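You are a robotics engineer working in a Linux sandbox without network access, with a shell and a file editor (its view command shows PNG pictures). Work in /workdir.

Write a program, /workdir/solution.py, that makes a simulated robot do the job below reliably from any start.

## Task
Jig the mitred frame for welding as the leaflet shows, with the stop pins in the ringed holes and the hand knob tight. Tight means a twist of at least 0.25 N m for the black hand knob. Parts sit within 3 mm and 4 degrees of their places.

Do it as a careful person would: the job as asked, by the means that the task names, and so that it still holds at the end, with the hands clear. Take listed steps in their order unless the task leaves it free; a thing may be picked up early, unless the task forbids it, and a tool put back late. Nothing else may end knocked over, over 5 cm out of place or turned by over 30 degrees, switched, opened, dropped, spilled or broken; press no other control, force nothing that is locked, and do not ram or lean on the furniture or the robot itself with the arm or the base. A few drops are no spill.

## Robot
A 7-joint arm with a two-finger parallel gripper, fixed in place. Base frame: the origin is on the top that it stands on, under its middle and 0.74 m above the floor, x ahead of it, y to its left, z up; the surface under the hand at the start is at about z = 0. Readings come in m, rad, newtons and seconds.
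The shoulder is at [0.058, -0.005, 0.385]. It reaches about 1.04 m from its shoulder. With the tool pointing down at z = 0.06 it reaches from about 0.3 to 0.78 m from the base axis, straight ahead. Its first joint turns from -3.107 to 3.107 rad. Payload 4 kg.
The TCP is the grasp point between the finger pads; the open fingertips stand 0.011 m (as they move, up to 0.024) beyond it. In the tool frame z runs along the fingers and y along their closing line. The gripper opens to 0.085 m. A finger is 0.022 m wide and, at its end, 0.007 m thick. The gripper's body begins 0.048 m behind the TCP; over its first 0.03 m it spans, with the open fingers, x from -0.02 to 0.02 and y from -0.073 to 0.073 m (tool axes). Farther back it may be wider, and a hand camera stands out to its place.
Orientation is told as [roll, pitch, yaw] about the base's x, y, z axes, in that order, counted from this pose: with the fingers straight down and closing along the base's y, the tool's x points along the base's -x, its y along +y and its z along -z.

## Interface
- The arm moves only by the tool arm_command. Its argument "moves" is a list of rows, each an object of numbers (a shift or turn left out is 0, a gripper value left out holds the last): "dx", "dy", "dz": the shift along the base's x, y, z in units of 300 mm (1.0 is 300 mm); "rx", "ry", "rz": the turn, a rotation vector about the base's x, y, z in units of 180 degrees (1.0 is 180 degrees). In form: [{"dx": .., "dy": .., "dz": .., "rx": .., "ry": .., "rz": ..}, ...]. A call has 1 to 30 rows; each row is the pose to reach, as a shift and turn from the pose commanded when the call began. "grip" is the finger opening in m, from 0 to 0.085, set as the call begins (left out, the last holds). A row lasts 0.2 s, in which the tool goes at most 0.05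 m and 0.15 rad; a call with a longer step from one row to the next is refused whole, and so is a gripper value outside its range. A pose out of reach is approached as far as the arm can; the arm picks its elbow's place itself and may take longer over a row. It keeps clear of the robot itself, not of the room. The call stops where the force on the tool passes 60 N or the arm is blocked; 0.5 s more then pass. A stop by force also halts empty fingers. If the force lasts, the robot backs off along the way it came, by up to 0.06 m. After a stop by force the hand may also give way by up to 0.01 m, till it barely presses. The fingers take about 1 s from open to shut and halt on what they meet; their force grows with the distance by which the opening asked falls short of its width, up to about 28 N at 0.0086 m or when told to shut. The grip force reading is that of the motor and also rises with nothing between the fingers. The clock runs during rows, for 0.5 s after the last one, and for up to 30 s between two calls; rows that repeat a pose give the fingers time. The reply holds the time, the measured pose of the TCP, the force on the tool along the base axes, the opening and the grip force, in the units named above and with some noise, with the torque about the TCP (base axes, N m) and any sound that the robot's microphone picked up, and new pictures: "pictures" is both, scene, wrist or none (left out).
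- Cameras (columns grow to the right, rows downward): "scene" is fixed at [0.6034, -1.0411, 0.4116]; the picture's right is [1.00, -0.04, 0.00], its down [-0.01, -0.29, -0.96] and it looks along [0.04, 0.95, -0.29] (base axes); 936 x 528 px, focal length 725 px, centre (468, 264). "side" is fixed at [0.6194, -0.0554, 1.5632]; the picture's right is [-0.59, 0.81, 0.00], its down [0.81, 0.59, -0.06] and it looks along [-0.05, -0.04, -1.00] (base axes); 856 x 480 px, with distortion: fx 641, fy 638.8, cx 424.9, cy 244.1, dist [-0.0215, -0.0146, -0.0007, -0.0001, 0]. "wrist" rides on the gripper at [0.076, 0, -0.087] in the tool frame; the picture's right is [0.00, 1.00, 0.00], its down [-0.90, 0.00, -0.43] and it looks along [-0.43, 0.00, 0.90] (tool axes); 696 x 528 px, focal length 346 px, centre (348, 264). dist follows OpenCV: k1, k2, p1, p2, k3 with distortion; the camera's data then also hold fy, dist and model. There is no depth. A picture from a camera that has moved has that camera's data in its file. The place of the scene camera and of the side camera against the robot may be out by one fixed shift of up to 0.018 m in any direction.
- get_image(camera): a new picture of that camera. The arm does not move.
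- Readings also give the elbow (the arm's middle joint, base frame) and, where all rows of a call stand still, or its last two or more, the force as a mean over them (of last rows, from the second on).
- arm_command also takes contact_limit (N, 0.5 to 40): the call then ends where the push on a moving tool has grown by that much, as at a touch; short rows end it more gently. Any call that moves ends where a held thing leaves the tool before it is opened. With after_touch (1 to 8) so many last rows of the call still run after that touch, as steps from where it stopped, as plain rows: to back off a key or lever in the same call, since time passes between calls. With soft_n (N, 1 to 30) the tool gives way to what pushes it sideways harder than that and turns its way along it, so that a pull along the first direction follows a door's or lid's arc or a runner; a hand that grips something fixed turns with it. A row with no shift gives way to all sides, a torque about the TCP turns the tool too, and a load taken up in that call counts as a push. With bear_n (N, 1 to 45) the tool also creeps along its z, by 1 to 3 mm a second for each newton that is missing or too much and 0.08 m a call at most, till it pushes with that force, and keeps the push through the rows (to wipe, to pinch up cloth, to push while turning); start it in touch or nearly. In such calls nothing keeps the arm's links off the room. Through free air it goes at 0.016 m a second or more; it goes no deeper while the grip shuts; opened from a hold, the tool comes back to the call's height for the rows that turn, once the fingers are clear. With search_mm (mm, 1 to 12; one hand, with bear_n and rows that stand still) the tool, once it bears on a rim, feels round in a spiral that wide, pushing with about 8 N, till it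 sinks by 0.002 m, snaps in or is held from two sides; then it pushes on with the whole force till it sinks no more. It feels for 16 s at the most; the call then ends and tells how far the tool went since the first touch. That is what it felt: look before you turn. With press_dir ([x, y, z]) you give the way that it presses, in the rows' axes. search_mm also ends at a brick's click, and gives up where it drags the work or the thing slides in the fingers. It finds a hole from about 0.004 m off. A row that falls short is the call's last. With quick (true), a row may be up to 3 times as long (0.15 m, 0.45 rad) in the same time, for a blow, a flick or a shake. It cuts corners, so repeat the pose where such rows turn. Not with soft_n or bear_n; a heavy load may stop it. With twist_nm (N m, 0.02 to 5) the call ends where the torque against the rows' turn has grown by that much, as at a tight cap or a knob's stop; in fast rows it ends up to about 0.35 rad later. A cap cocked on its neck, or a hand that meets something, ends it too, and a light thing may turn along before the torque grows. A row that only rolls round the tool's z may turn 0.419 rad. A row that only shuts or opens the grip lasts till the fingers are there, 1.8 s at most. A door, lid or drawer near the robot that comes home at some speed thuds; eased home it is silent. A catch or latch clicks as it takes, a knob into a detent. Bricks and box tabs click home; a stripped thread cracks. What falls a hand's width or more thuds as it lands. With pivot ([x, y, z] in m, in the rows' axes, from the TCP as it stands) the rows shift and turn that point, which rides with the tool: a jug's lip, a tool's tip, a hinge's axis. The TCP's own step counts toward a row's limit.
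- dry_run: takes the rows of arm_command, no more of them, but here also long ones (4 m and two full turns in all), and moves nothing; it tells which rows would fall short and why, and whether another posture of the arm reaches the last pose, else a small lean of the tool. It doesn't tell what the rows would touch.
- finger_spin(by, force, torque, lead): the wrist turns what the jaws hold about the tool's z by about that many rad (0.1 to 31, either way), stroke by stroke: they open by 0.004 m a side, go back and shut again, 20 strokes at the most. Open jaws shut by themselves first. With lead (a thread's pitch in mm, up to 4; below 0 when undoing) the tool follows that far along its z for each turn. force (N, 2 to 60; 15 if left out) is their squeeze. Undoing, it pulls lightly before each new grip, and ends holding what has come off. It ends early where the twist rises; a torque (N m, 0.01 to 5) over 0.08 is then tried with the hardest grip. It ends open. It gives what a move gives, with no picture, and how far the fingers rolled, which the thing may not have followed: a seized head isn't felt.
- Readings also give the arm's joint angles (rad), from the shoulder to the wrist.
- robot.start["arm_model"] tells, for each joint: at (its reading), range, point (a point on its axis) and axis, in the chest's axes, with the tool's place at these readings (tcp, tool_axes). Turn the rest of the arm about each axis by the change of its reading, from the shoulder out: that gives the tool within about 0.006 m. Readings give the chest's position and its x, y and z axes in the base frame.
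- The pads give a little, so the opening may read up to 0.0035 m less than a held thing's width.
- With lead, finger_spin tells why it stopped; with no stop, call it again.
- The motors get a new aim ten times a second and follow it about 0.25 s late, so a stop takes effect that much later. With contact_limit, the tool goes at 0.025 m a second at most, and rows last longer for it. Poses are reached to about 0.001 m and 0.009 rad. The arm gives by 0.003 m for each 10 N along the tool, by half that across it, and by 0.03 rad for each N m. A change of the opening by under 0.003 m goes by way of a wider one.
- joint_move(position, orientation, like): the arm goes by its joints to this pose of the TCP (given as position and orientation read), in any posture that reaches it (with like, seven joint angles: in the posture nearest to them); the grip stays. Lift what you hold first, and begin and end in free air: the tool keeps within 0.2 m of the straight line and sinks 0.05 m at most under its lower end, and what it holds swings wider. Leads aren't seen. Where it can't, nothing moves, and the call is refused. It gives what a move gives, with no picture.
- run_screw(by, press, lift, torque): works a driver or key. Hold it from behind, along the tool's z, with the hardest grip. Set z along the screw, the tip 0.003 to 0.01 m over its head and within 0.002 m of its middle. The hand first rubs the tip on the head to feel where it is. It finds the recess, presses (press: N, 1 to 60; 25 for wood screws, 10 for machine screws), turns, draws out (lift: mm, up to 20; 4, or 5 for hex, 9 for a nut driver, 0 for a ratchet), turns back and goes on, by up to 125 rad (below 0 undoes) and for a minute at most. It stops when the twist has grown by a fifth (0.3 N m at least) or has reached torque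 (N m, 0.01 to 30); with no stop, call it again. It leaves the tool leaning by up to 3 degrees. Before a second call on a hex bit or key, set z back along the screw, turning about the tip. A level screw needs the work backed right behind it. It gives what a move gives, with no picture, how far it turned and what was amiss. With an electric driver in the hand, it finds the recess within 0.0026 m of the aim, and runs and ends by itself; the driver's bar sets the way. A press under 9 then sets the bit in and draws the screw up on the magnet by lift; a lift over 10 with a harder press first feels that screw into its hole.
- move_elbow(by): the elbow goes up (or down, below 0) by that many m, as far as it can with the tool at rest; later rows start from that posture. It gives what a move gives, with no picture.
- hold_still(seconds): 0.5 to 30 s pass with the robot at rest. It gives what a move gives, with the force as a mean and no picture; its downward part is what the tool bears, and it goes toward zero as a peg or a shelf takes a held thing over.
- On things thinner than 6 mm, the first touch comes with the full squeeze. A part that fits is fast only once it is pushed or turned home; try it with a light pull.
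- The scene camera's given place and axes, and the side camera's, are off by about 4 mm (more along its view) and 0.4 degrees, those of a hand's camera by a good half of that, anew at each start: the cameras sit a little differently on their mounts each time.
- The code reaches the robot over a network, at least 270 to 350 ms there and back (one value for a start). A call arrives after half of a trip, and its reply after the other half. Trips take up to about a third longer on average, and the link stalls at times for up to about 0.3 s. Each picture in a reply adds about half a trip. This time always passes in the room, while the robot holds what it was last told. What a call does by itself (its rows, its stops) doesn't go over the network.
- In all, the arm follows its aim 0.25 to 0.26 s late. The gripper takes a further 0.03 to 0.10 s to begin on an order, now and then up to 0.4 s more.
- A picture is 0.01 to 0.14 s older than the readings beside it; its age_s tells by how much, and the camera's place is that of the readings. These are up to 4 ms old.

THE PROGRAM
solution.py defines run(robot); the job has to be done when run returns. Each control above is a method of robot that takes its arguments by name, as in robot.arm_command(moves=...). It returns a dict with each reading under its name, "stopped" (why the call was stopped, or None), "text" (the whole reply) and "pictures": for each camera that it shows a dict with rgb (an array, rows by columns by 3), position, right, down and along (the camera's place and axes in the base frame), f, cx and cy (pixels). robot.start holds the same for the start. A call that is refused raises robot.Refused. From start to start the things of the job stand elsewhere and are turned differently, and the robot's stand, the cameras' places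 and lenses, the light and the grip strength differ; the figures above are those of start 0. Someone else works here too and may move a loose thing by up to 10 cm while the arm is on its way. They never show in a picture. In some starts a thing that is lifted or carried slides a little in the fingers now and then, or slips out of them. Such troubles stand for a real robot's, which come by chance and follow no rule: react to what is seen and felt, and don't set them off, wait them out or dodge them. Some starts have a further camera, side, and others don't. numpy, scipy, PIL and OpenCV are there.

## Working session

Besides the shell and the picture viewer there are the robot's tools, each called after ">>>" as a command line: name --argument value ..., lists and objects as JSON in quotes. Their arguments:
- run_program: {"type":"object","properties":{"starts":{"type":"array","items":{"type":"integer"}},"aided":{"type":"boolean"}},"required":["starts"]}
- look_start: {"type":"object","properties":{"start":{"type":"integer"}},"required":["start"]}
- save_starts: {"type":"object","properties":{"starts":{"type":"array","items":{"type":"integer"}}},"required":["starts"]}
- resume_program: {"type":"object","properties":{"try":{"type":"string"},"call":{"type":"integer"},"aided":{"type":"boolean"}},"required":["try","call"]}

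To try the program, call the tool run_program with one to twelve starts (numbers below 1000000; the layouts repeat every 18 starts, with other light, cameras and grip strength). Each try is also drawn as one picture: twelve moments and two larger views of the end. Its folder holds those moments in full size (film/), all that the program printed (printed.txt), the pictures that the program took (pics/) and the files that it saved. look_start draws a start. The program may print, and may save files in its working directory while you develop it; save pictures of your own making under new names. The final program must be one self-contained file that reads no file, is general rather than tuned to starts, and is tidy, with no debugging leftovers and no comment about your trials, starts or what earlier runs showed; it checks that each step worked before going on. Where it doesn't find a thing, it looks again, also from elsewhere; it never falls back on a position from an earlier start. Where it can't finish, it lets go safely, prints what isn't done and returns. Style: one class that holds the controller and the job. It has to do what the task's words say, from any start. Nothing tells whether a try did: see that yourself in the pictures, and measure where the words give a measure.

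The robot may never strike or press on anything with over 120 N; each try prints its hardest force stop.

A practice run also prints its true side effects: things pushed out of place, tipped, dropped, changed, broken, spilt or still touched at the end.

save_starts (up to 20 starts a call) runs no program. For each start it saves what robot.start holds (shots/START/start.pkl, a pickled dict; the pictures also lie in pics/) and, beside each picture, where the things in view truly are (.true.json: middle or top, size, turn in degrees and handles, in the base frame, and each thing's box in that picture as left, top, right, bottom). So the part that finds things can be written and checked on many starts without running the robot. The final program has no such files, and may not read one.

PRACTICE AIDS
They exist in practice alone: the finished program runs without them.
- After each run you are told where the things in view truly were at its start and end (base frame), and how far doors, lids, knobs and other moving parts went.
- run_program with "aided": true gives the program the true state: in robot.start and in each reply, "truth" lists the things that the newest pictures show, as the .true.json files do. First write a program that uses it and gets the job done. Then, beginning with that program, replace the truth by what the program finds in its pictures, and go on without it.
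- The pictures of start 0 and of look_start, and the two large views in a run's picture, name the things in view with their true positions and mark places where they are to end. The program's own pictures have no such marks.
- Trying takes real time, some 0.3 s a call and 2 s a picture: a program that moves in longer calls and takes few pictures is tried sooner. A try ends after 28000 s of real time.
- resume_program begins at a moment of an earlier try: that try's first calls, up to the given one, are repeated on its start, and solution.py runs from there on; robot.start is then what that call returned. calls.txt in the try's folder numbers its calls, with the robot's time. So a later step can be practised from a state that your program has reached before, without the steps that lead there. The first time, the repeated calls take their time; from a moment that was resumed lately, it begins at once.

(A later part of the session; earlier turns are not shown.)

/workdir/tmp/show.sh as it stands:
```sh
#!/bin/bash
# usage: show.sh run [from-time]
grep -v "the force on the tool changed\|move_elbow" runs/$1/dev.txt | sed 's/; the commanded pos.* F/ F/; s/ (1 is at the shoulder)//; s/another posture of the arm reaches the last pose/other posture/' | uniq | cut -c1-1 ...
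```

```bash
cd /workdir; cat tmp/sh2.sh; tmp/sh2.sh runs/025_*
```

```text
#!/bin/bash
for r in "$@"; do echo "== $r"; tmp/show.sh $(basename $r) | grep -v "plan [a-z]* lean\|held saw\|picked\|let go\|inspect pin.*q0.[789]\|mitres 0.[01]\| verify .* q0.[6-9]"; done
== runs/025_start101
[  16.1 c4 v0]  unwound [0.035, 0.278, 0.23, 1.656, -0.066, 1.215, -2.93]
[  85.1 c37 v14] survey 12 plate (456.2,3.6,41.7) -45.03 mount [ 78.5  -0.4 -85.5] ['stand', 'plate', 'leaflet', 'wall', 'rack', 'cradle', 'clutter'] [] lacks []
[ 116.7 c38 v14] laid out
[ 129.4 c45 v16]  plan pin None err(0.2,0.1,-0.0) tilt 90/90
[ 377.8 c190 v38]  plan pin None err(0.3,0.3,-0.0) tilt 90/90
[ 490.4 c244 v46] verified [0, 2, 2, 1, 1]
[ 502.7 c251 v48] inspect long (745.9,-247.7,12.2) moved(0.6,0.1,0.0) q0.74 err(0.6,0.0,-0.8) tilt 0/0 dyaw 0.4 known 12
   TROUBLE the fingers met something on the way to the long c257
[ 526.5 c265 v51] inspect long (746.3,-247.7,12.2) moved(49.8,55.6,0.0) q0.83 err(1.4,0.0,-0.8) tilt 0/0 dyaw 0.2 known 12
[ 547.1 c276 v52] FORCED DROP long (199.8,130.6,86.9)
   TROUBLE the long slipped from the fingers c277
[ 560.1 c285 v54]  mitres 0.26
[ 560.1 c285 v54] inspect long (632.9,0.9,147.5) moved(66.6,-118.2,-113.7) q0.62 SIDE err(1.9,-2.0,-4.0) tilt 10/85 dyaw -0.0 known 12
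[ 577.3 c291 v56] inspect long (699.5,-117.3,33.8) moved(-14.4,7.5,10.1) q0.67 SIDE err(-15.7,0.3,3.0) tilt 11/85 dyaw -0.4 known 12
[ 577.3 c291 v56]  rolled False
[ 634.1 c320 v59] inspect long (511.2,-330.9,15.6) moved(11.4,-7.6,-3.3) q0.62 SIDE err(-1.4,-0.3,-0.8) tilt 0/90 dyaw -0.1 known 12
[ 663.8 c328 v60]  stroke TOP True (16.6,28.5,-0.0) lean [0.  0.  4.8] at (0.0,12.5,36.5)
[ 663.8 c328 v60]  rolled True
[ 675.2 c335 v62] inspect long (529.7,-326.4,12.2) moved(-1.8,-1.2,-0.0) q0.71 err(1.2,0.3,-0.8) tilt 0/180 dyaw 0.7 known 12
[ 695.4 c346 v63] FORCED DROP long (66.5,-79.2,66.8)
   TROUBLE the long slipped from the fingers c347
[ 708.6 c355 v65] inspect long (412.0,-57.7,128.9) moved(43.5,-37.4,-74.7) q0.91 err(0.3,0.4,-0.8) tilt 0/180 dyaw 0.4 known 12
[ 720.3 c361 v67] inspect long (455.5,-95.1,54.2) moved(-0.7,-0.2,0.0) q0.87 err(0.7,1.0,-0.8) tilt 0/180 dyaw 0.1 known 12
[ 767.4 c391 v69]  check long BAD (-1.9,0.6,-0.0) q0.93 err(0.5,0.8,-0.8) tilt 0/180 dyaw 0.0
[ 777.6 c398 v71] inspect long (404.1,-51.2,54.2) moved(0.7,-0.5,0.0) q0.90 err(-0.3,0.6,-0.8) tilt 0/180 dyaw -0.2 known 12
[ 802.0 c413 v73]  check long OK (-0.6,-0.0,-0.0) q0.93 err(0.4,0.2,-0.8) tilt 0/180 dyaw 0.1
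[ 813.2 c419 v75] inspect long (875.1,-285.0,12.2) moved(0.8,-0.3,0.0) q0.89 err(-0.7,1.0,-0.8) tilt 0/0 dyaw -0.5 known 12
[ 813.2 c419 v75]  plan long None err(-0.7,1.0,-0.8) tilt 0/0 dyaw -0.5
[ 840.8 c431 v76]  stroke side True (-138.4,98.8,0.0) lean [34.4  0.4  0.6] at (-110.4,-29.2,19.3)
[ 840.8 c431 v76]  shoved long (-78.9,43.0,0.0) lean [34.3 -1.3 -1.9]
[ 849.0 c437 v78] inspect long (797.0,-242.3,12.2) moved(10.4,15.5,-0.0) q0.80 err(-0.5,0.5,-0.8) tilt 0/0 dyaw -0.3 known 12
[ 899.8 c466 v80]  check long OK (1.1,0.5,-0.0) q0.89 err(0.1,0.3,-0.8) tilt 0/0 dyaw -0.1
[ 908.6 c472 v82] verified [0, 0, 2, 1, 1]
[ 918.6 c478 v84] inspect short (562.7,-187.7,12.2) moved(1.1,-0.4,0.0) q0.75 err(-0.6,0.6,-0.8) tilt 0/0 dyaw 0.3 known 12
[ 939.3 c490 v85] FORCED DROP short (169.2,-25.3,67.7)
   TROUBLE the short slipped from the fingers c491
[ 953.1 c499 v87] inspect short (544.1,-85.3,128.0) moved(55.8,-114.6,-115.7) q0.77 err(-0.1,-0.1,-0.8) tilt 0/0 dyaw -0.3 known 12
[ 962.9 c505 v89] inspect short (600.0,-199.9,12.2) moved(0.2,-0.6,0.0) q0.73 err(0.2,0.4,-0.8) tilt 0/0 dyaw -0.0 known 12
[ 962.9 c505 v89]  plan short None err(0.2,0.4,-0.8) tilt 0/0 dyaw -0.0
[ 974.0 c511 v91] inspect short (634.4,-223.1,12.2) moved(-0.2,-0.5,0.0) q0.80 err(-0.1,0.9,-0.8) tilt 0/0 dyaw -0.6 known 12
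[ 974.0 c511 v91]  plan short None err(-0.1,0.9,-0.8) tilt 0/0 dyaw -0.6
[ 984.3 c517 v93] inspect short (634.2,-223.6,12.2) moved(0.3,0.3,0.0) q0.86 err(0.3,0.9,-0.8) tilt 0/0 dyaw -0.3 known 12
[ 984.3 c517 v93]  plan short None err(0.3,0.9,-0.8) tilt 0/0 dyaw -0.3
[1025.5 c524 v94]  stroke TOP True (27.3,12.5,0.0) lean [ 0.   0.  45.3] at (-2.7,2.0,36.5)
[1025.5 c524 v94]  shoved short (27.3,12.5,0.0) lean [ 0.1  0.1 43.2]
[1034.0 c530 v96] inspect short (661.7,-210.7,12.2) moved(-0.6,-3.3,-0.0) q0.83 err(-0.5,0.7,-0.8) tilt 0/0 dyaw -0.8 known 12
[1075.8 c553 v98]  check short OK (0.2,-0.7,-0.0) q0.96 err(0.1,0.6,-0.8) tilt 0/0 dyaw -0.2
[1087.1 c559 v100] inspect short (598.3,-201.1,12.2) moved(2.1,1.0,-0.0) q0.83 err(-0.1,0.4,-0.8) tilt 0/0 dyaw -0.7 known 12
[1126.4 c583 v102]  check short OK (-0.4,-0.1,-0.0) q0.74 err(-0.2,0.5,-0.8) tilt 0/0 dyaw -0.5
[1134.9 c589 v104] verified [0, 0, 0, 1, 1]
[1150.1 c596 v106] inspect bridge (156.4,198.0,16.7) moved(-2.4,1.4,-0.0) q0.87 err(-1.0,1.4,-0.3) tilt 0/0 dyaw 0.0 known 12
[1180.9 c610 v107] FORCED DROP bridge (-162.4,6.3,69.0)
   TROUBLE the bridge slipped from the fingers c611
[1193.7 c619 v109] inspect bridge (364.8,66.2,131.5) moved(-105.0,66.6,-113.4) q0.99 err(-0.2,-0.2,-1.9) tilt 10/170 dyaw -0.3 known 12
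[1205.2 c626 v111] inspect bridge (259.8,132.8,18.1) moved(-0.3,-0.1,1.1) q1.00 err(-0.5,-0.3,-0.8) tilt 10/170 dyaw -0.2 known 12
[1246.9 c651 v114]  check bridge OK (-0.3,1.0,-0.0) q0.99 err(-0.8,0.1,-0.3) tilt 0/180 dyaw -0.4
[1255.0 c657 v116] verified [0, 0, 0, 0, 1]
[1268.4 c663 v118] inspect knob (154.9,303.6,13.7) moved(0.4,0.6,0.0) q0.93 err(0.3,0.1,-0.3) tilt 0/0 known 12
[1293.5 c676 v119] FORCED DROP knob (-194.6,69.8,80.9)
   TROUBLE the knob slipped from the fingers c677
[1306.5 c685 v121] inspect knob (418.9,113.6,141.6) NOT FOUND known 11
[1315.5 c688 v121]  unwound [-0.061, 0.529, 0.065, 1.894, -0.428, 0.908, 0.724]
[1348.1 c704 v129] searched; lacks ['knob']
[1363.7 c707 v129]  unwound [0.949, 0.419, 0.18, 1.539, -0.143, 0.73, 0.124]
[1402.1 c727 v139] searched; lacks ['knob']
[1420.8 c730 v139]  unwound [1.255, 0.197, 0.162, 2.042, -0.133, 0.3, 0.124]
[1453.0 c746 v147] searched; lacks ['knob']
[1467.6 c749 v147]  unwound [0.97, 0.41, 0.202, 1.559, -0.154, 0.716, 0.126]
[1506.2 c769 v157] searched; lacks ['knob']
Traceback (most recent call last):
  File "solution.py", line 1873, in run
    try: _run(_Robot(robot))
         ~~~~^^^^^^^^^^^^^^^
  File "solution.py", line 1799, in run
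    FrameJigger(robot).run()
    ~~~~~~~~~~~~~~~~~~~~~~^^
  File "solution.py", line 1790, in run
    self.do_job()
    ~~~~~~~~~~~^^
  File "solution.py", line 1771, in do_job
    self.attempt(self.fetch, kind)
    ~~~~~~~~~~~~^^^^^^^^^^^^^^^^^^
  File "solution.py", line 1757, in attempt
    self.recover()
    ~~~~~~~~~~~~^^
  File "solution.py", line 1830, in g
    b = before(J, *a, **k) if before else None
        ~~~~~~^^^^^^^^^^^^
  File "solution.py", line 1861, in _guard
    if _LIMIT.seen > _LIMIT.troubles or J.scans >= _LIMIT.scans or J.reading['time_s'] > _LIMIT.time: raise _Abort('dev abort')
                                                                                                      ^^^^^^^^^^^^^^^^^^^^^^^^^
<run_path>._Abort: dev abort

real 1456 cpu 241 calls 769 views 157
== runs/025_start102
[   9.6 c3 v0]  unwound [-0.89, 0.281, 0.099, 1.696, -0.03, 1.166, -2.145]
[  74.2 c35 v14] survey 12 plate (324.9,-319.9,42.8) -90.04 mount [ 76.2  -0.7 -90.5] ['stand', 'plate', 'leaflet', 'wall', 'rack', 'cradle', 'clutter'] [] lacks []
[ 105.9 c36 v14] laid out
      c91 arm_command {'bear_n': 10, 'search_mm': 4, 'press_dir': [0, 0, -1]} stopped in row 4: it sank and bears again, or is held from two sides F [0.0, 0.0, 0.9] w 0.0244
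      c96 arm_command {'bear_n': 10, 'search_mm': 4, 'press_dir': [0, 0, -1]} stopped in row 4: it sank and bears again, or is held from two sides F [-0.8, 0.5, 1.2] w 0.0244
      c102 arm_command {'bear_n': 10, 'search_mm': 4, 'press_dir': [0, 0, -1]} stopped in row 4: it sank and bears again, or is held from two sides F [0.3, 0.6, 0.0] w 0.0244
   TROUBLE the pin would not go down c103
      c109 arm_command {'bear_n': 10, 'search_mm': 4, 'press_dir': [0, 0, -1]} stopped in row 4: it sank and bears again, or is held from two sides F [0.1, 0.9, 0.8] w 0.0244
[ 543.2 c262 v48] verified [0, 2, 2, 1, 1]
[ 558.0 c269 v50] inspect long (201.6,-683.5,13.3) moved(-0.9,-0.1,0.0) q0.67 err(-1.3,0.5,0.3) tilt 0/0 dyaw -0.4 known 12
[ 583.4 c282 v51] FORCED DROP long (98.7,52.5,85.3)
   TROUBLE the long slipped from the fingers c283
[ 596.4 c291 v53] inspect long (397.8,-360.1,151.8) moved(-24.7,-35.7,-95.9) q0.89 SIDE err(0.0,-1.1,0.9) tilt 0/90 dyaw 0.3 known 12
[ 614.9 c298 v55] inspect long (373.1,-395.8,55.9) moved(-0.6,-1.2,-0.7) q0.79 SIDE err(-1.0,-0.3,0.3) tilt 0/90 dyaw 0.1 known 12
[ 614.9 c298 v55]  rolled False
[ 678.2 c331 v58] inspect long (9.5,-571.0,13.2) moved(-1.2,0.1,0.9) q0.68 SIDE err(0.8,-0.7,1.1) tilt 0/90 dyaw -0.3 known 12
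[ 708.8 c340 v59]  stroke TOP True (33.0,-0.2,0.0) lean [-0.  -0.   3.7] at (0.0,12.5,36.5)
[ 708.8 c340 v59]  rolled True
[ 718.4 c346 v61] inspect long (22.3,-570.9,14.1) moved(-1.7,2.2,-0.9) q0.63 err(-0.3,0.6,0.3) tilt 0/0 dyaw -0.5 known 12
[ 746.1 c362 v62] FORCED DROP long (97.9,0.4,84.8)
   TROUBLE the long slipped from the fingers c363
[ 760.3 c371 v64] inspect long (373.2,-364.2,149.2) moved(-21.4,-53.1,-94.0) q0.67 SIDE err(-1.7,-0.2,0.3) tilt 0/90 dyaw 0.1 known 12
[ 777.0 c377 v66] inspect long (351.8,-417.3,55.3) moved(1.3,-12.3,-0.0) q0.63 SIDE err(-10.7,-0.7,0.3) tilt 0/90 dyaw 0.0 known 12
[ 777.0 c377 v66]  rolled False
[ 840.8 c409 v69] inspect long (10.1,-571.7,13.1) moved(-0.6,13.4,0.2) q0.64 SIDE err(-1.7,-0.5,0.3) tilt 0/90 dyaw 0.1 known 12
[ 872.8 c419 v70]  stroke TOP True (33.0,0.1,-0.0) lean [-0. -0.  4.] at (0.0,12.5,36.5)
[ 872.8 c419 v70]  rolled True
[ 882.2 c425 v72] inspect long (23.5,-558.3,13.3) moved(-1.3,0.2,-0.0) q0.69 err(2.0,0.6,0.3) tilt 0/180 dyaw 1.1 known 12
[ 930.0 c454 v74]  check long BAD (1.8,0.5,-0.0) q0.75 err(0.9,0.6,0.3) tilt 0/180 dyaw 0.3
[ 938.9 c461 v76] inspect long (249.4,-318.1,55.3) moved(0.1,0.4,0.0) q0.79 err(1.3,0.5,0.3) tilt 0/180 dyaw 0.5 known 12
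[ 972.0 c482 v78]  check long OK (-0.4,-0.2,-0.0) q0.76 err(-0.2,-0.1,0.3) tilt 0/180 dyaw -0.1
[ 984.0 c489 v80] inspect long (299.3,-797.3,13.3) moved(-1.1,-0.2,-0.0) q0.78 err(-0.5,0.8,0.3) tilt 0/0 dyaw -0.4 known 12
[ 984.0 c489 v80]  plan long None err(-0.5,0.8,0.3) tilt 0/0 dyaw -0.4
[1012.8 c503 v81]  stroke side True (-45.8,163.7,0.0) lean [34.4 -0.2 -0.4] at (-107.4,-32.9,19.3)
[1012.8 c503 v81]  shoved long (-34.5,83.0,0.0) lean [34.3  0.5  1.1]
[1021.6 c509 v83] inspect long (263.7,-714.6,13.3) moved(17.1,4.3,0.0) q0.73 err(-0.3,0.7,0.3) tilt 0/0 dyaw -0.2 known 12
[1068.0 c535 v85]  check long BAD (1.9,0.4,-0.0) q0.90 err(0.9,0.3,0.3) tilt 0/0 dyaw -0.0
[1077.6 c541 v87] inspect long (400.3,-321.9,55.3) moved(0.0,0.0,0.0) q0.95 err(0.9,0.3,0.3) tilt 0/0 dyaw -0.1 known 12
[1112.4 c562 v89]  check long OK (-0.1,0.1,-0.0) q0.89 err(0.9,-0.0,0.3) tilt 0/0 dyaw 0.3
[1121.2 c568 v91] verified [0, 0, 2, 1, 1]
[1132.6 c575 v93] inspect short (102.0,-452.1,13.3) moved(0.3,-0.5,0.0) q0.77 err(-0.1,0.5,0.3) tilt 0/0 dyaw -0.2 known 12
      c587 arm_command {} stopped in row 2: the held thing left the tool F [-0.1, -2.3, 3.1] w 0.0002
   TROUBLE the short slipped from the fingers c587
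[1163.6 c596 v96] inspect short (102.1,-454.3,81.5) moved(0.4,1.7,-68.2) q0.77 err(0.8,0.0,0.3) tilt 0/0 dyaw 0.6 known 12
[1173.4 c602 v98] inspect short (102.5,-452.6,13.3) moved(0.1,0.5,-0.0) q0.64 err(0.5,0.4,0.3) tilt 0/0 dyaw 0.6 known 12
[1219.4 c629 v100]  check short OK (0.2,0.5,-0.0) q0.77 err(-0.8,0.2,0.3) tilt 0/0 dyaw -0.3
[1230.6 c635 v102] inspect short (239.9,-589.4,13.3) moved(0.2,0.1,-0.0) q0.65 err(-0.0,0.8,0.3) tilt 0/0 dyaw -0.9 known 12
[1282.8 c660 v104]  check short OK (-0.9,-0.2,-0.0) q0.77 err(0.3,-0.5,0.3) tilt 0/0 dyaw -0.2
[1290.8 c666 v106] verified [0, 0, 0, 1, 1]
[1304.0 c672 v108] inspect bridge (250.3,30.0,17.8) moved(-0.2,1.6,-0.0) q0.91 err(0.2,1.6,0.8) tilt 0/0 dyaw 0.0 known 12
[1327.7 c685 v109] FORCED DROP bridge (-137.0,33.8,68.4)
   TROUBLE the bridge slipped from the fingers c686
[1340.9 c694 v111] inspect bridge (351.6,-249.3,135.0) moved(18.6,90.0,-75.2) q0.99 err(0.2,0.7,-0.2) tilt 24/25 dyaw 0.3 known 12
[1351.5 c700 v113] inspect bridge (370.2,-159.3,59.8) moved(0.0,-0.3,0.6) q0.99 err(0.2,0.4,0.4) tilt 24/25 dyaw 0.3 known 12
[1392.5 c724 v116]  check bridge OK (-0.6,0.5,-0.0) q0.99 err(-0.6,-0.4,0.8) tilt 0/0 dyaw -0.1
[1399.7 c730 v118] verified [0, 0, 0, 0, 1]
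[1413.3 c737 v120] inspect knob (464.7,141.9,14.8) moved(0.1,-0.0,0.0) q0.89 err(-0.3,-0.1,0.8) tilt 0/0 known 12
[1436.1 c748 v121] FORCED DROP knob (-192.2,139.2,79.7)
   TROUBLE the knob slipped from the fingers c749
[1449.5 c757 v123] inspect knob (418.6,-214.5,143.5) moved(77.8,65.0,-128.7) q0.95 err(0.4,0.4,0.8) tilt 180/180 known 12
[1461.4 c763 v125] inspect knob (496.4,-149.6,14.8) moved(-1.1,-0.5,0.0) q0.78 err(-0.7,-0.1,0.8) tilt 180/180 known 12
[1461.4 c763 v125]  plan knob None err(-0.7,-0.1,0.8) tilt 180/180
   TROUBLE no free way was found c764
[1478.3 c771 v127] inspect knob (495.3,-150.1,14.8) moved(0.5,-0.3,0.0) q0.85 err(-0.2,-0.4,0.8) tilt 180/180 known 12
[1478.3 c771 v127]  plan knob None err(-0.2,-0.4,0.8) tilt 180/180
      c783 arm_command {} stopped in row 3: the held thing left the tool F [0.2, -0.7, 0.3] w 0.0001
   TROUBLE the knob slipped from the fingers c783
[1517.6 c792 v130] inspect knob (496.4,-150.6,75.4) NOT FOUND known 11
[1528.4 c795 v130]  unwound [-0.604, 0.365, -0.377, 2.267, 0.654, 0.248, 0.89]
[1560.3 c811 v138] searched; lacks ['knob']
[1574.6 c814 v138]  unwound [-0.836, 0.419, 0.012, 1.546, -0.016, 0.709, 0.021]
[1612.8 c834 v148] searched; lacks []
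[1638.6 c840 v150] inspect knob (514.7,-132.4,14.8) moved(-0.8,0.0,3.2) q0.97 err(-0.1,-0.4,4.0) tilt 179/180 known 12
[1638.6 c840 v150]  plan knob None err(-0.1,-0.4,4.0) tilt 179/180
[1714.3 c875 v153] inspect knob (510.0,-20.5,21.4) moved(9.7,-4.0,-2.8) q0.68 err(-0.3,0.4,-0.4) tilt 80/79 known 12
[1714.3 c875 v153]  plan knob None err(-0.3,0.4,-0.4) tilt 80/79
[1766.0 c901 v156] inspect knob (509.3,81.0,13.9) moved(0.3,-0.6,0.8) q0.92 err(0.6,-0.5,0.8) tilt 0/0 known 12
      c924 finger_spin {'by': 25, 'force': 20, 'torque': 0.5, 'lead': 1.25} the twist at the wrist rose to the torque asked for F [-0.2, -0.2, 0.3] w 0.0605
[1984.7 c926 v157]  tightened (0.0,0.0,49.0) None
real 1868 cpu 223 calls 930 views 157
```

```bash
cd /workdir; cat src/d_see.py; cat tmp/t28.py tmp/t13.py tmp/vw.py
```

```text
    # ------------------------------------------------------------ seeing

    def located(self, without=None):
        """The parts that lie at a known place, bar one."""
        return [part for part in self.parts if part is not without and part is not self.held and not part.lost]

    def part_solids(self, without=None):
        return [solid for part in self.located(without) for solid in placed(part.pose, MODELS[part.kind].solids)]

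    def solids(self, without=None):
        """All that is known to stand on the bench, bar one part."""
        return sum(self.fixtures.values(), []) + self.part_solids(without)

    def develop(self, view):
        """Give a view its camera pose, the mask of what the fingers leave clear, and its colour maps."""
        view.eye = view.hand @ self.mount
        view.clear = ~covered(view, placed(view.hand, finger_solids(view.opening)), 4)
        view.clear[[0, -1]] = view.clear[:, [0, -1]] = False
        plate = view.clear & covered(view, self.fixtures.get('plate', [])[:1], 0)
        view.masks, view.maps = colour_maps(view.rgb, self.tint, plate)

    def find_plate(self, views):
        """Match the pattern of the ringed holes to the rings in the views."""
        centres = np.reshape([centre for view in views for centre in ring_centres(view, PLATE_TOP)], (-1, 2))
        best = 3.0
        for yaw in np.radians(np.arange(0, 180, 1.5) if len(centres) else []):
            pattern = RINGED_HOLES @ turn(Z * yaw)[:2, :2].T
            places = (centres[:, None] - pattern).reshape(-1, 2)
            misses = np.linalg.norm((places[:, None] + pattern)[:, :, None] - centres, axis=-1).min(-1)
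            scores = np.exp(-(misses / 0.008) ** 2).sum(1)
            if scores.max() > best:
                best, pose = scores.max(), shift(*places[scores.argmax()], PLATE_TOP) @ turn(Z * yaw)
                self.plate = pose if pose[:2, 1] @ pose[:2, 3] > 0 else pose @ turn(Z * np.pi)
        if self.plate is None:
            raise Trouble('the plate was not found')

    def calibrate(self, views):
        """Refine the plate's pose and the camera's mounting together, on the rings."""
        spread, total = np.r_[0.01, 0.01, 0.002, 0.05, [0.002] * 3, [0.004] * 3], np.zeros(10)
        screens = STAND + self.fixtures.get('leaflet', [])
        for reach in (0.004, 0.003, 0.002, 0.0015, 0.0015):
            rows, misses, grains = [], [], []
            for view in views:
                points, directions, miss, grain, _ = edges(view, MODELS['plate'].hulls, 'ring', self.plate, reach, screens)
                axes = view.eye[:3, :3]
                rows.append(np.c_[directions, np.cross(points - self.plate[:3, 3], directions)[:, 2],
                                  -directions @ axes, -np.cross(points - view.eye[:3, 3], directions) @ axes])
                misses.append(miss)
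                grains.append(grain)
            step = robust_step(np.vstack(rows), np.hstack(misses), np.hstack(grains), reach, spread, total)
            total += step
            self.plate = moved(self.plate, np.r_[step[:3], 0, 0, step[3]])
            self.mount = self.mount @ shift(*step[4:7]) @ turn(step[7:])
            for view in views:
                view.eye = view.hand @ self.mount
        self.table = self.plate[2, 3] - PLATE_TOP
        self.fixtures['plate'] = placed(self.plate, MODELS['plate'].solids)

    def find_leaflet(self, views):
        """Find the leaflet, which leans behind the plate."""
        bench = self.plate @ shift(z=-PLATE_TOP)
        ballots = [votes(view, 'pale', STAND + self.fixtures['plate'], []) for view in views]
        ticks = np.linspace(-1, 1, 6)
        inside = np.array([(0.198 * x, 0.14 * y, 0) for x in ticks for y in ticks])
        around = np.array([(0.225 * x, 0.167 * y, 0) for x in ticks for y in ticks if max(abs(x), abs(y)) == 1])
        places = np.array(list(product(np.arange(-0.5, 0.5, 0.015), np.arange(0.15, 0.5, 0.015), [0])))
        guesses = []
        for yaw in np.radians(np.arange(-30, 31, 4)):
            points = apply(turn(Z * yaw) @ LEAFLET_FACE, np.r_[inside, around])
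            found = evidence(views, ballots, apply(bench, places[:, None] + points))
            scores = found[:, :len(inside)].mean(1) - found[:, len(inside):].mean(1)
            guesses.append((scores.max(), bench @ shift(*places[scores.argmax()]) @ turn(Z * yaw)))
        score, pose = max(guesses, key=lambda guess: guess[0])
        if score < 0.6:
            raise Trouble('the leaflet was not found')
        self.leaflet = fit(views, MODELS['leaflet'].hulls, 'pale', pose, LEVEL, 0.015, self.fixtures['plate'])[0]
        self.fixtures['leaflet'] = placed(self.leaflet, MODELS['leaflet'].solids)

    def find_bench(self, views):
        """Outline the table top. A wall rises from its edge behind the leaflet."""
        grid = np.insert(lattice((-0.3, -1.2), (1.3, 1.2), 0.01), 2, self.table, -1)
        ballots = [votes(view, 'table', [], self.solids()) for view in views]
        wood = cv2.morphologyEx(np.uint8(evidence(views, ballots, grid) > 0.3), cv2.MORPH_OPEN, np.ones((3, 3)))
        bench = self.plate @ shift(z=-PLATE_TOP)
        under = distance(grid, placed(bench, [box((-0.25, -0.2, -0.01), (0.25, 0.2, 0.01))])) < 0
        labels = cv2.connectedComponents(wood | under)[1]
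        top = grid[labels == labels[under][0]]
        self.bench = cv2.convexHull(np.float32(top[:, :2]))[:, 0]
        wall = apply(inverse(bench), top)[:, 1].max() - 0.01
        self.fixtures['wall'] = placed(bench, [box((-1.5, wall, 0), (1.5, wall + 0.3, 1.2))])

    def lookalikes(self, colour, without=None, rings=True):
        """What is known to have this colour, bar one part."""
        solids = [solid for part in self.located(without) if colour in (MODELS[part.kind].colour, 'black')
                  for solid in placed(part.pose, MODELS[part.kind].solids)]
        if rings and colour in ('brass', 'black'):
            solids += placed(self.plate, [post(0.017, -0.001, 0, *hole) for hole in RINGED_HOLES])
        return solids

    def sifted(self, views, kind, without=None, rings=True):
        """The views less the places where a part would merge with a thing of its own colour. Tubes keep a dark seam."""
        if kind in TUBES:
            return views
        return [apart(view, self.lookalikes(MODELS[kind].colour, without, rings)) for view in views]

    def ballots(self, views, colour, on_plate=False):
        """The views' votes for a further thing of this colour; the look of what is already known doesn't count."""
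        fixed = [solid for name, solids in self.fixtures.items() if name != 'wall' and not on_plate for solid in solids]
        screens = fixed + self.part_solids()
        lookalikes = self.lookalikes(colour) + self.fixtures['leaflet'] + (STAND if on_plate else [])
        mask = 'knob' if colour == 'black' else 'bright' if colour == 'steel' and on_plate else colour
        return [votes(view, mask, lookalikes + ([] if colour in ('brass', 'red') else fixed), screens) for view in views]

    def measure_flat(self, views, kind, pose, screens):
        """Fit a part without changing its height or tilt."""
        shape = shape_at(kind, pose)
        pose, share, seen = fit(views, shape.hulls, shape.colour, pose, LEVEL, 0.005, screens)
        return by_mitres(views, kind, pose, screens) if kind in TUBES else pose, share, seen

    def grounded(self, kind, pose):
        """The nearest pose in which a part lies flat on something."""
        flat = levelled(kind, pose)
        lowest = apply(flat, MODELS[kind].skin)[:, 2].min() - self.table
        return shift(z=min(MODELS[kind].floors, key=lambda z: abs(z - lowest)) - lowest) @ flat

    def sunk(self, kind, pose):
        return apply(pose, MODELS[kind].skin)[:, 2].min() < self.table - 0.005

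    def measure(self, views, kind, pose, screens, reach=0.007):
        """Fit a part as lying flat on what is under it, unless a tilted pose suits the pictures clearly better."""
        shape = shape_at(kind, pose)
        if tumbled(kind, pose):
            free, kept = (fit(views, shape.hulls + [HUB], ('black', 'black', 'hub'), pose, spread, reach, screens)
                          for spread in (FREE, LEVEL))
            return free if free[1] > kept[1] + 0.15 and not self.sunk(kind, free[0]) else kept
        free = fit(views, shape.hulls, shape.colour, pose, PITCHED if kind in TUBES else FREE, reach, screens, pose[:3, :3])
        flat = self.measure_flat(views, kind, self.grounded(kind, free[0]), screens)
        tilted = np.ptp(apply(free[0], shape.core) - apply(levelled(kind, free[0]), shape.core), axis=0).max() > 0.004
        better = flat[1] < 0.7 and free[1] > flat[1] + (0.15 if tilted else 0.3)
        return free if better and not self.sunk(kind, free[0]) else flat

    def shows_mitres(self, tube, views):
        """Whether a tube's mitres show where they should, or can't as both ends butt against other tubes."""
        mitres = MODELS[tube.kind].hulls
        return (distance(apply(tube.pose, mitres[0]), self.part_solids(tube)).max() < 0.012
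                or end_share(views, mitres, tube.pose, self.solids(tube)) > 0.55)

    def refit_tube(self, tube, views):
        """Fit a tube anew from many starts, also as lying on its side."""
        mitres, screens, fits = MODELS[tube.kind].hulls, self.solids(tube), []
        self.noted3(end_share(views, mitres, tube.pose, screens))
        looks = [(mitres, spin) for spin in spins(2)]
        looks += [([face(mitres[0][:, 0].max() - cut, 0.0113, 0.0123)], np.eye(4)) for cut in (0, 0.0226)]
        lies = [(self.grounded(tube.kind, tube.pose), LEVEL)] + [(tube.pose @ turn(Y * pitch), PITCHED) for pitch in (0, 0.2, -0.2)]
        for (hulls, spin), (lie, spread), slide in product(looks, lies, np.linspace(-0.036, 0.036, 7)):
            start = lie @ shift(slide) @ spin
            pose, share, _ = fit(views, hulls, 'steel', start, spread, 0.007, screens, start[:3, :3])
            if not self.sunk(tube.kind, pose):
                merit = share + 0.5 * end_share(views, hulls, pose, screens) + 0.1 * (spread is LEVEL)
                fits.append((merit + 0.04 * (hulls is mitres), pose, hulls is not mitres))
        self.fits_ = fits
        (_, tube.pose, tube.on_side), tube.slot = max(fits, key=lambda one: one[0]), None
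        if not tube.on_side:
            tube.slot = self.slot_of(tube.kind, tube.pose)

    def noted3(self, *a):
        pass

    def lacking(self, kind):
        return MODELS[kind].count - sum(part.kind == kind for part in self.parts)

    def admits(self, kind, pose):
        """Whether the model lacks a part of this kind and has room for it at this pose."""
        core = apply(pose, MODELS[kind].core)
        taken = (distance(core, self.solids()) < 0) | blocked(pose[:3, 3] + Z, core, STAND)
        return self.lacking(kind) > 0 and taken.mean() < 0.3

    def candidates(self, views, kind, near):
        """Rough poses at which the votes suggest a part: on the table, on the plate or on top of the frame."""
        top = apply(self.plate, 1.12 * face(0.175, 0.125, 0)[[0, 2, 3, 1]])[:, :2]
        for area, floors in ((self.bench, [0.0]), (top, [z for z in MODELS[kind].floors if z >= PLATE_TOP])):
            ballots = self.ballots(views, MODELS[kind].colour, area is top)
            for floor, (size, heights, rests) in product(np.add(floors, self.table), RESTS[kind]):
                places = footprints(views, ballots, size, np.add(heights, floor), area, near)
                for place, rest in product(islice(places, self.lacking(kind) + (1 if kind == 'knob' else 3)), rests):
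                    yield shift(z=floor) @ place @ rest

    def seek(self, views, near=None, guesses=()):
        """Add to the model the parts that it lacks and that the views show, anywhere or near a place."""
        for kind in filter(self.lacking, PARTS):
            shape, screens, finds = MODELS[kind], self.solids(), []
            ballots, sifted = self.ballots(views, shape.colour), self.sifted(views, kind)
            starts = [guess.pose for guess in guesses if guess.kind == kind] + list(self.candidates(views, kind, near))
            slots = [self.slot_pose(kind, slot) for slot in self.open_slots(kind)]
            starts += [pose for pose in slots if self.support(views, kind, pose)[0] > 0.8]
            beyond = shape.core.mean(0) + np.outer((-1, 1), X * np.ptp(shape.core[:, 0]) * 0.85)
            for start in starts:
                pose, share, seen = self.measure(sifted, kind, start, screens)
                share *= min(seen, 1)
                overrun = np.maximum(evidence(views, ballots, apply(pose, beyond)), 0).mean() * (kind != 'pin')
                finds.append((share * self.support(views, kind, pose)[0] - 0.6 * overrun, pose))
            for merit, pose in sorted(finds, key=lambda find: -find[0]):
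                if merit > (0.4 if kind == 'knob' else 0.35) and self.admits(kind, pose):
                    share, seen = self.support(self.sifted(views, kind, rings=False), kind, pose)
                    if share > 0.75 and seen > 0.4:
                        self.parts.append(SimpleNamespace(kind=kind, pose=pose, slot=self.slot_of(kind, pose), lost=False, put_off=False, on_side=False, share=merit))
        for part in self.parts:
            if part.kind == 'bridge' and 0.013 < part.pose[2, 3] - self.table < 0.021 and part.pose[2, 2] > 0.99:
                self.fixtures.setdefault('cradle', placed(part.pose, CRADLE))

    def support(self, views, kind, pose, without=None):
        """The share of the visible core of a part at this pose that has its colour, and how many views' worth is visible."""
        def hits(colour, core, own=()):
            core, screens, found = apply(pose, core), self.solids(without) + placed(pose, own), []
            for view in views:
                pixels = project(view, core)[0]
                visible = sample(view.clear, pixels) & ~blocked(view.eye[:3, 3], core, screens)
                found += list(sample(view.masks[colour], pixels)[visible])
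            return found

        shape = shape_at(kind, pose)
        found = hits(shape.colour, shape.core, shape.solids[1:] if tumbled(kind, pose) else ())
        hub = hits('hub', lathe((0.0075, -0.012), (0.0075, -0.007)), shape.solids[:1]) if tumbled(kind, pose) else []
        return min(np.mean(found or 0), np.mean(hub + [True] * 10)), len(found) / len(shape.core)

    def find_rack(self, views):
        ballots = self.ballots(views, 'brown')
        size, heights, (rest,) = RESTS['rack'][0]
        for place in islice(footprints(views, ballots, size, heights, self.bench, cell=0.005), 3):
            pose, share, _ = fit(views, MODELS['rack'].hulls, 'brown', shift(z=self.table) @ place @ rest, LEVEL, 0.012,
                                 self.solids())
            if share > 0.35:
                self.fixtures['rack'] = placed(pose, MODELS['rack'].solids)
                return


    def find_clutter(self, views):
        """Box whatever else lies on the table, so that it is left alone."""
        grid = np.insert(lattice(self.bench.min(0), self.bench.max(0), 0.004), 2, self.table + 0.008, -1)
        ballots = [votes(view, 'table', [], STAND) for view in views]
        other = ((evidence(views, ballots, grid) < -0.9) & (inset(self.bench, grid) > 0.03)
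                 & (distance(grid, self.solids()) > 0.05))
        count, labels = cv2.connectedComponents(cv2.morphologyEx(np.uint8(other), cv2.MORPH_OPEN, np.ones((3, 3))))
        self.fixtures['clutter'] = []
        for blob in (grid[labels == label] for label in range(1, count)):
            centre, size, angle = cv2.minAreaRect(np.float32(blob[:, :2]))
            if len(blob) > 40 and max(size) < 0.2:
                pose = shift(*centre, self.table + 0.011) @ turn(Z * np.radians(angle))
                self.fixtures['clutter'].append((pose, np.r_[np.divide(size, 2) + 0.004, 0.011], 0.0))
from vw import *
import sys
ims=[]
for a in sys.argv[1:]:
    r,ns=a.split(':'); fs=sorted(glob.glob(f'/workdir/runs/{r}/pics/*_wrist.png'),key=lambda f:int(f.split('/')[-1].split('_')[0]))
    for n in ns.split(','):
        im=cv2.imread(fs[int(n)]); im=(255*(im/255.)**0.8).astype(np.uint8); cv2.putText(im,n,(10,30),0,1,(0,0,255),2); ims.append(im)
while len(ims)%2: ims.append(0*ims[0])
cv2.imwrite('o.png',np.vstack([np.hstack(ims[i:i+2]) for i in range(0,len(ims),2)]))
from vw import *
G=dv.load(); globals().update(G)
ims=[]
for a in sys.argv[1:]:
  r,ns=a.split(':'); S=stream(r)
  for n in map(int,ns.split(',')):
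    J=state(G,S[min(n,len(S)-1)]); v=view(G,r,S[n-1],J)
    ims.append(cv2.resize(draw(G,v,[(MODELS[p.kind].hulls,p.pose,(0,0,255)) for p in J.parts]),None,fx=0.72,fy=0.72,interpolation=cv2.INTER_AREA))
while len(ims)%3: ims.append(0*ims[0])
cv2.imwrite('o.png',np.vstack([np.hstack(ims[i:i+3]) for i in range(0,len(ims),3)]))
import sys,pickle,glob,cv2,numpy as np
sys.path.insert(0,'/workdir')
import dv
from types import SimpleNamespace
def stream(run):
    f=open(f'/workdir/runs/{run}/views.pkl','rb'); out=[]
    while True:
        try: out.append(pickle.load(f))
        except EOFError: return out
def state(G,item):
    J=G['FrameJigger'].__new__(G['FrameJigger']); vars(J).update({"nudges":0,"doubts":[],"pushed":[],"counted":12,**item[4]}); J.reading=item[6]; return J
def view(G,run,item,J=None):
    v=SimpleNamespace(**item[2]); v.rgb=cv2.imread(sorted(glob.glob(f'/workdir/runs/{run}/pics/*_wrist.png'),key=lambda f:int(f.split('/')[-1].split('_')[0]))[item[0]])[...,::-1].copy()
    (J or state(G,item)).develop(v); return v
def draw(G,v,items,k=1,crop=None):
    im=cv2.resize(v.rgb[...,::-1].copy(),None,fx=k,fy=k,interpolation=cv2.INTER_CUBIC)
    im=(255*(im/255.)**0.7).astype(np.uint8)
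    for hulls,pose,c in items:
        for u in G['project'](v,G['outline'](v,hulls,pose,3./k)[0])[0]:
            u=np.rint((u+0.5)*k-0.5).astype(int)
            if 0<=u[0]<im.shape[1] and 0<=u[1]<im.shape[0]: im[u[1],u[0]]=c
    if crop is not None:
        c,w,h=crop; x,y=(np.clip(G['project'](v,c)[0],(w,h),(696-w,528-h))*k).astype(int); im=im[max(y-h*k,0):y+h*k,max(x-w*k,0):x+w*k]
    return im
def recal(G,r):
    """Plate and mount as the reading-based calibration gives them."""
    S=stream(r); J=state(G,S[14]); V=[view(G,r,it,J) for it in S[:14]]
    for v,it in zip(V,S): v.hand=state(G,it).pose; v.eye=v.hand@J.mount
    J.calibrate(V); J.calibrate(V); return J.plate,J.mount,J.table,J.fixtures['plate']
def both(G,r,it,cal=None):
    J=state(G,it)
    if cal: J.plate,J.mount,J.table,J.fixtures['plate']=cal
    v=view(G,r,it,J); v.hand=J.pose; v.eye=v.hand@J.mount
    return J,v
def true_pose(G,it,kind,pose):
    t=min([t for t in it[5] if kind in t['name']],key=lambda t:np.linalg.norm(t['centre']-pose[:3,3]))
    return t

import functools
@functools.lru_cache(None)
def stream_n(run): return stream(run)
```

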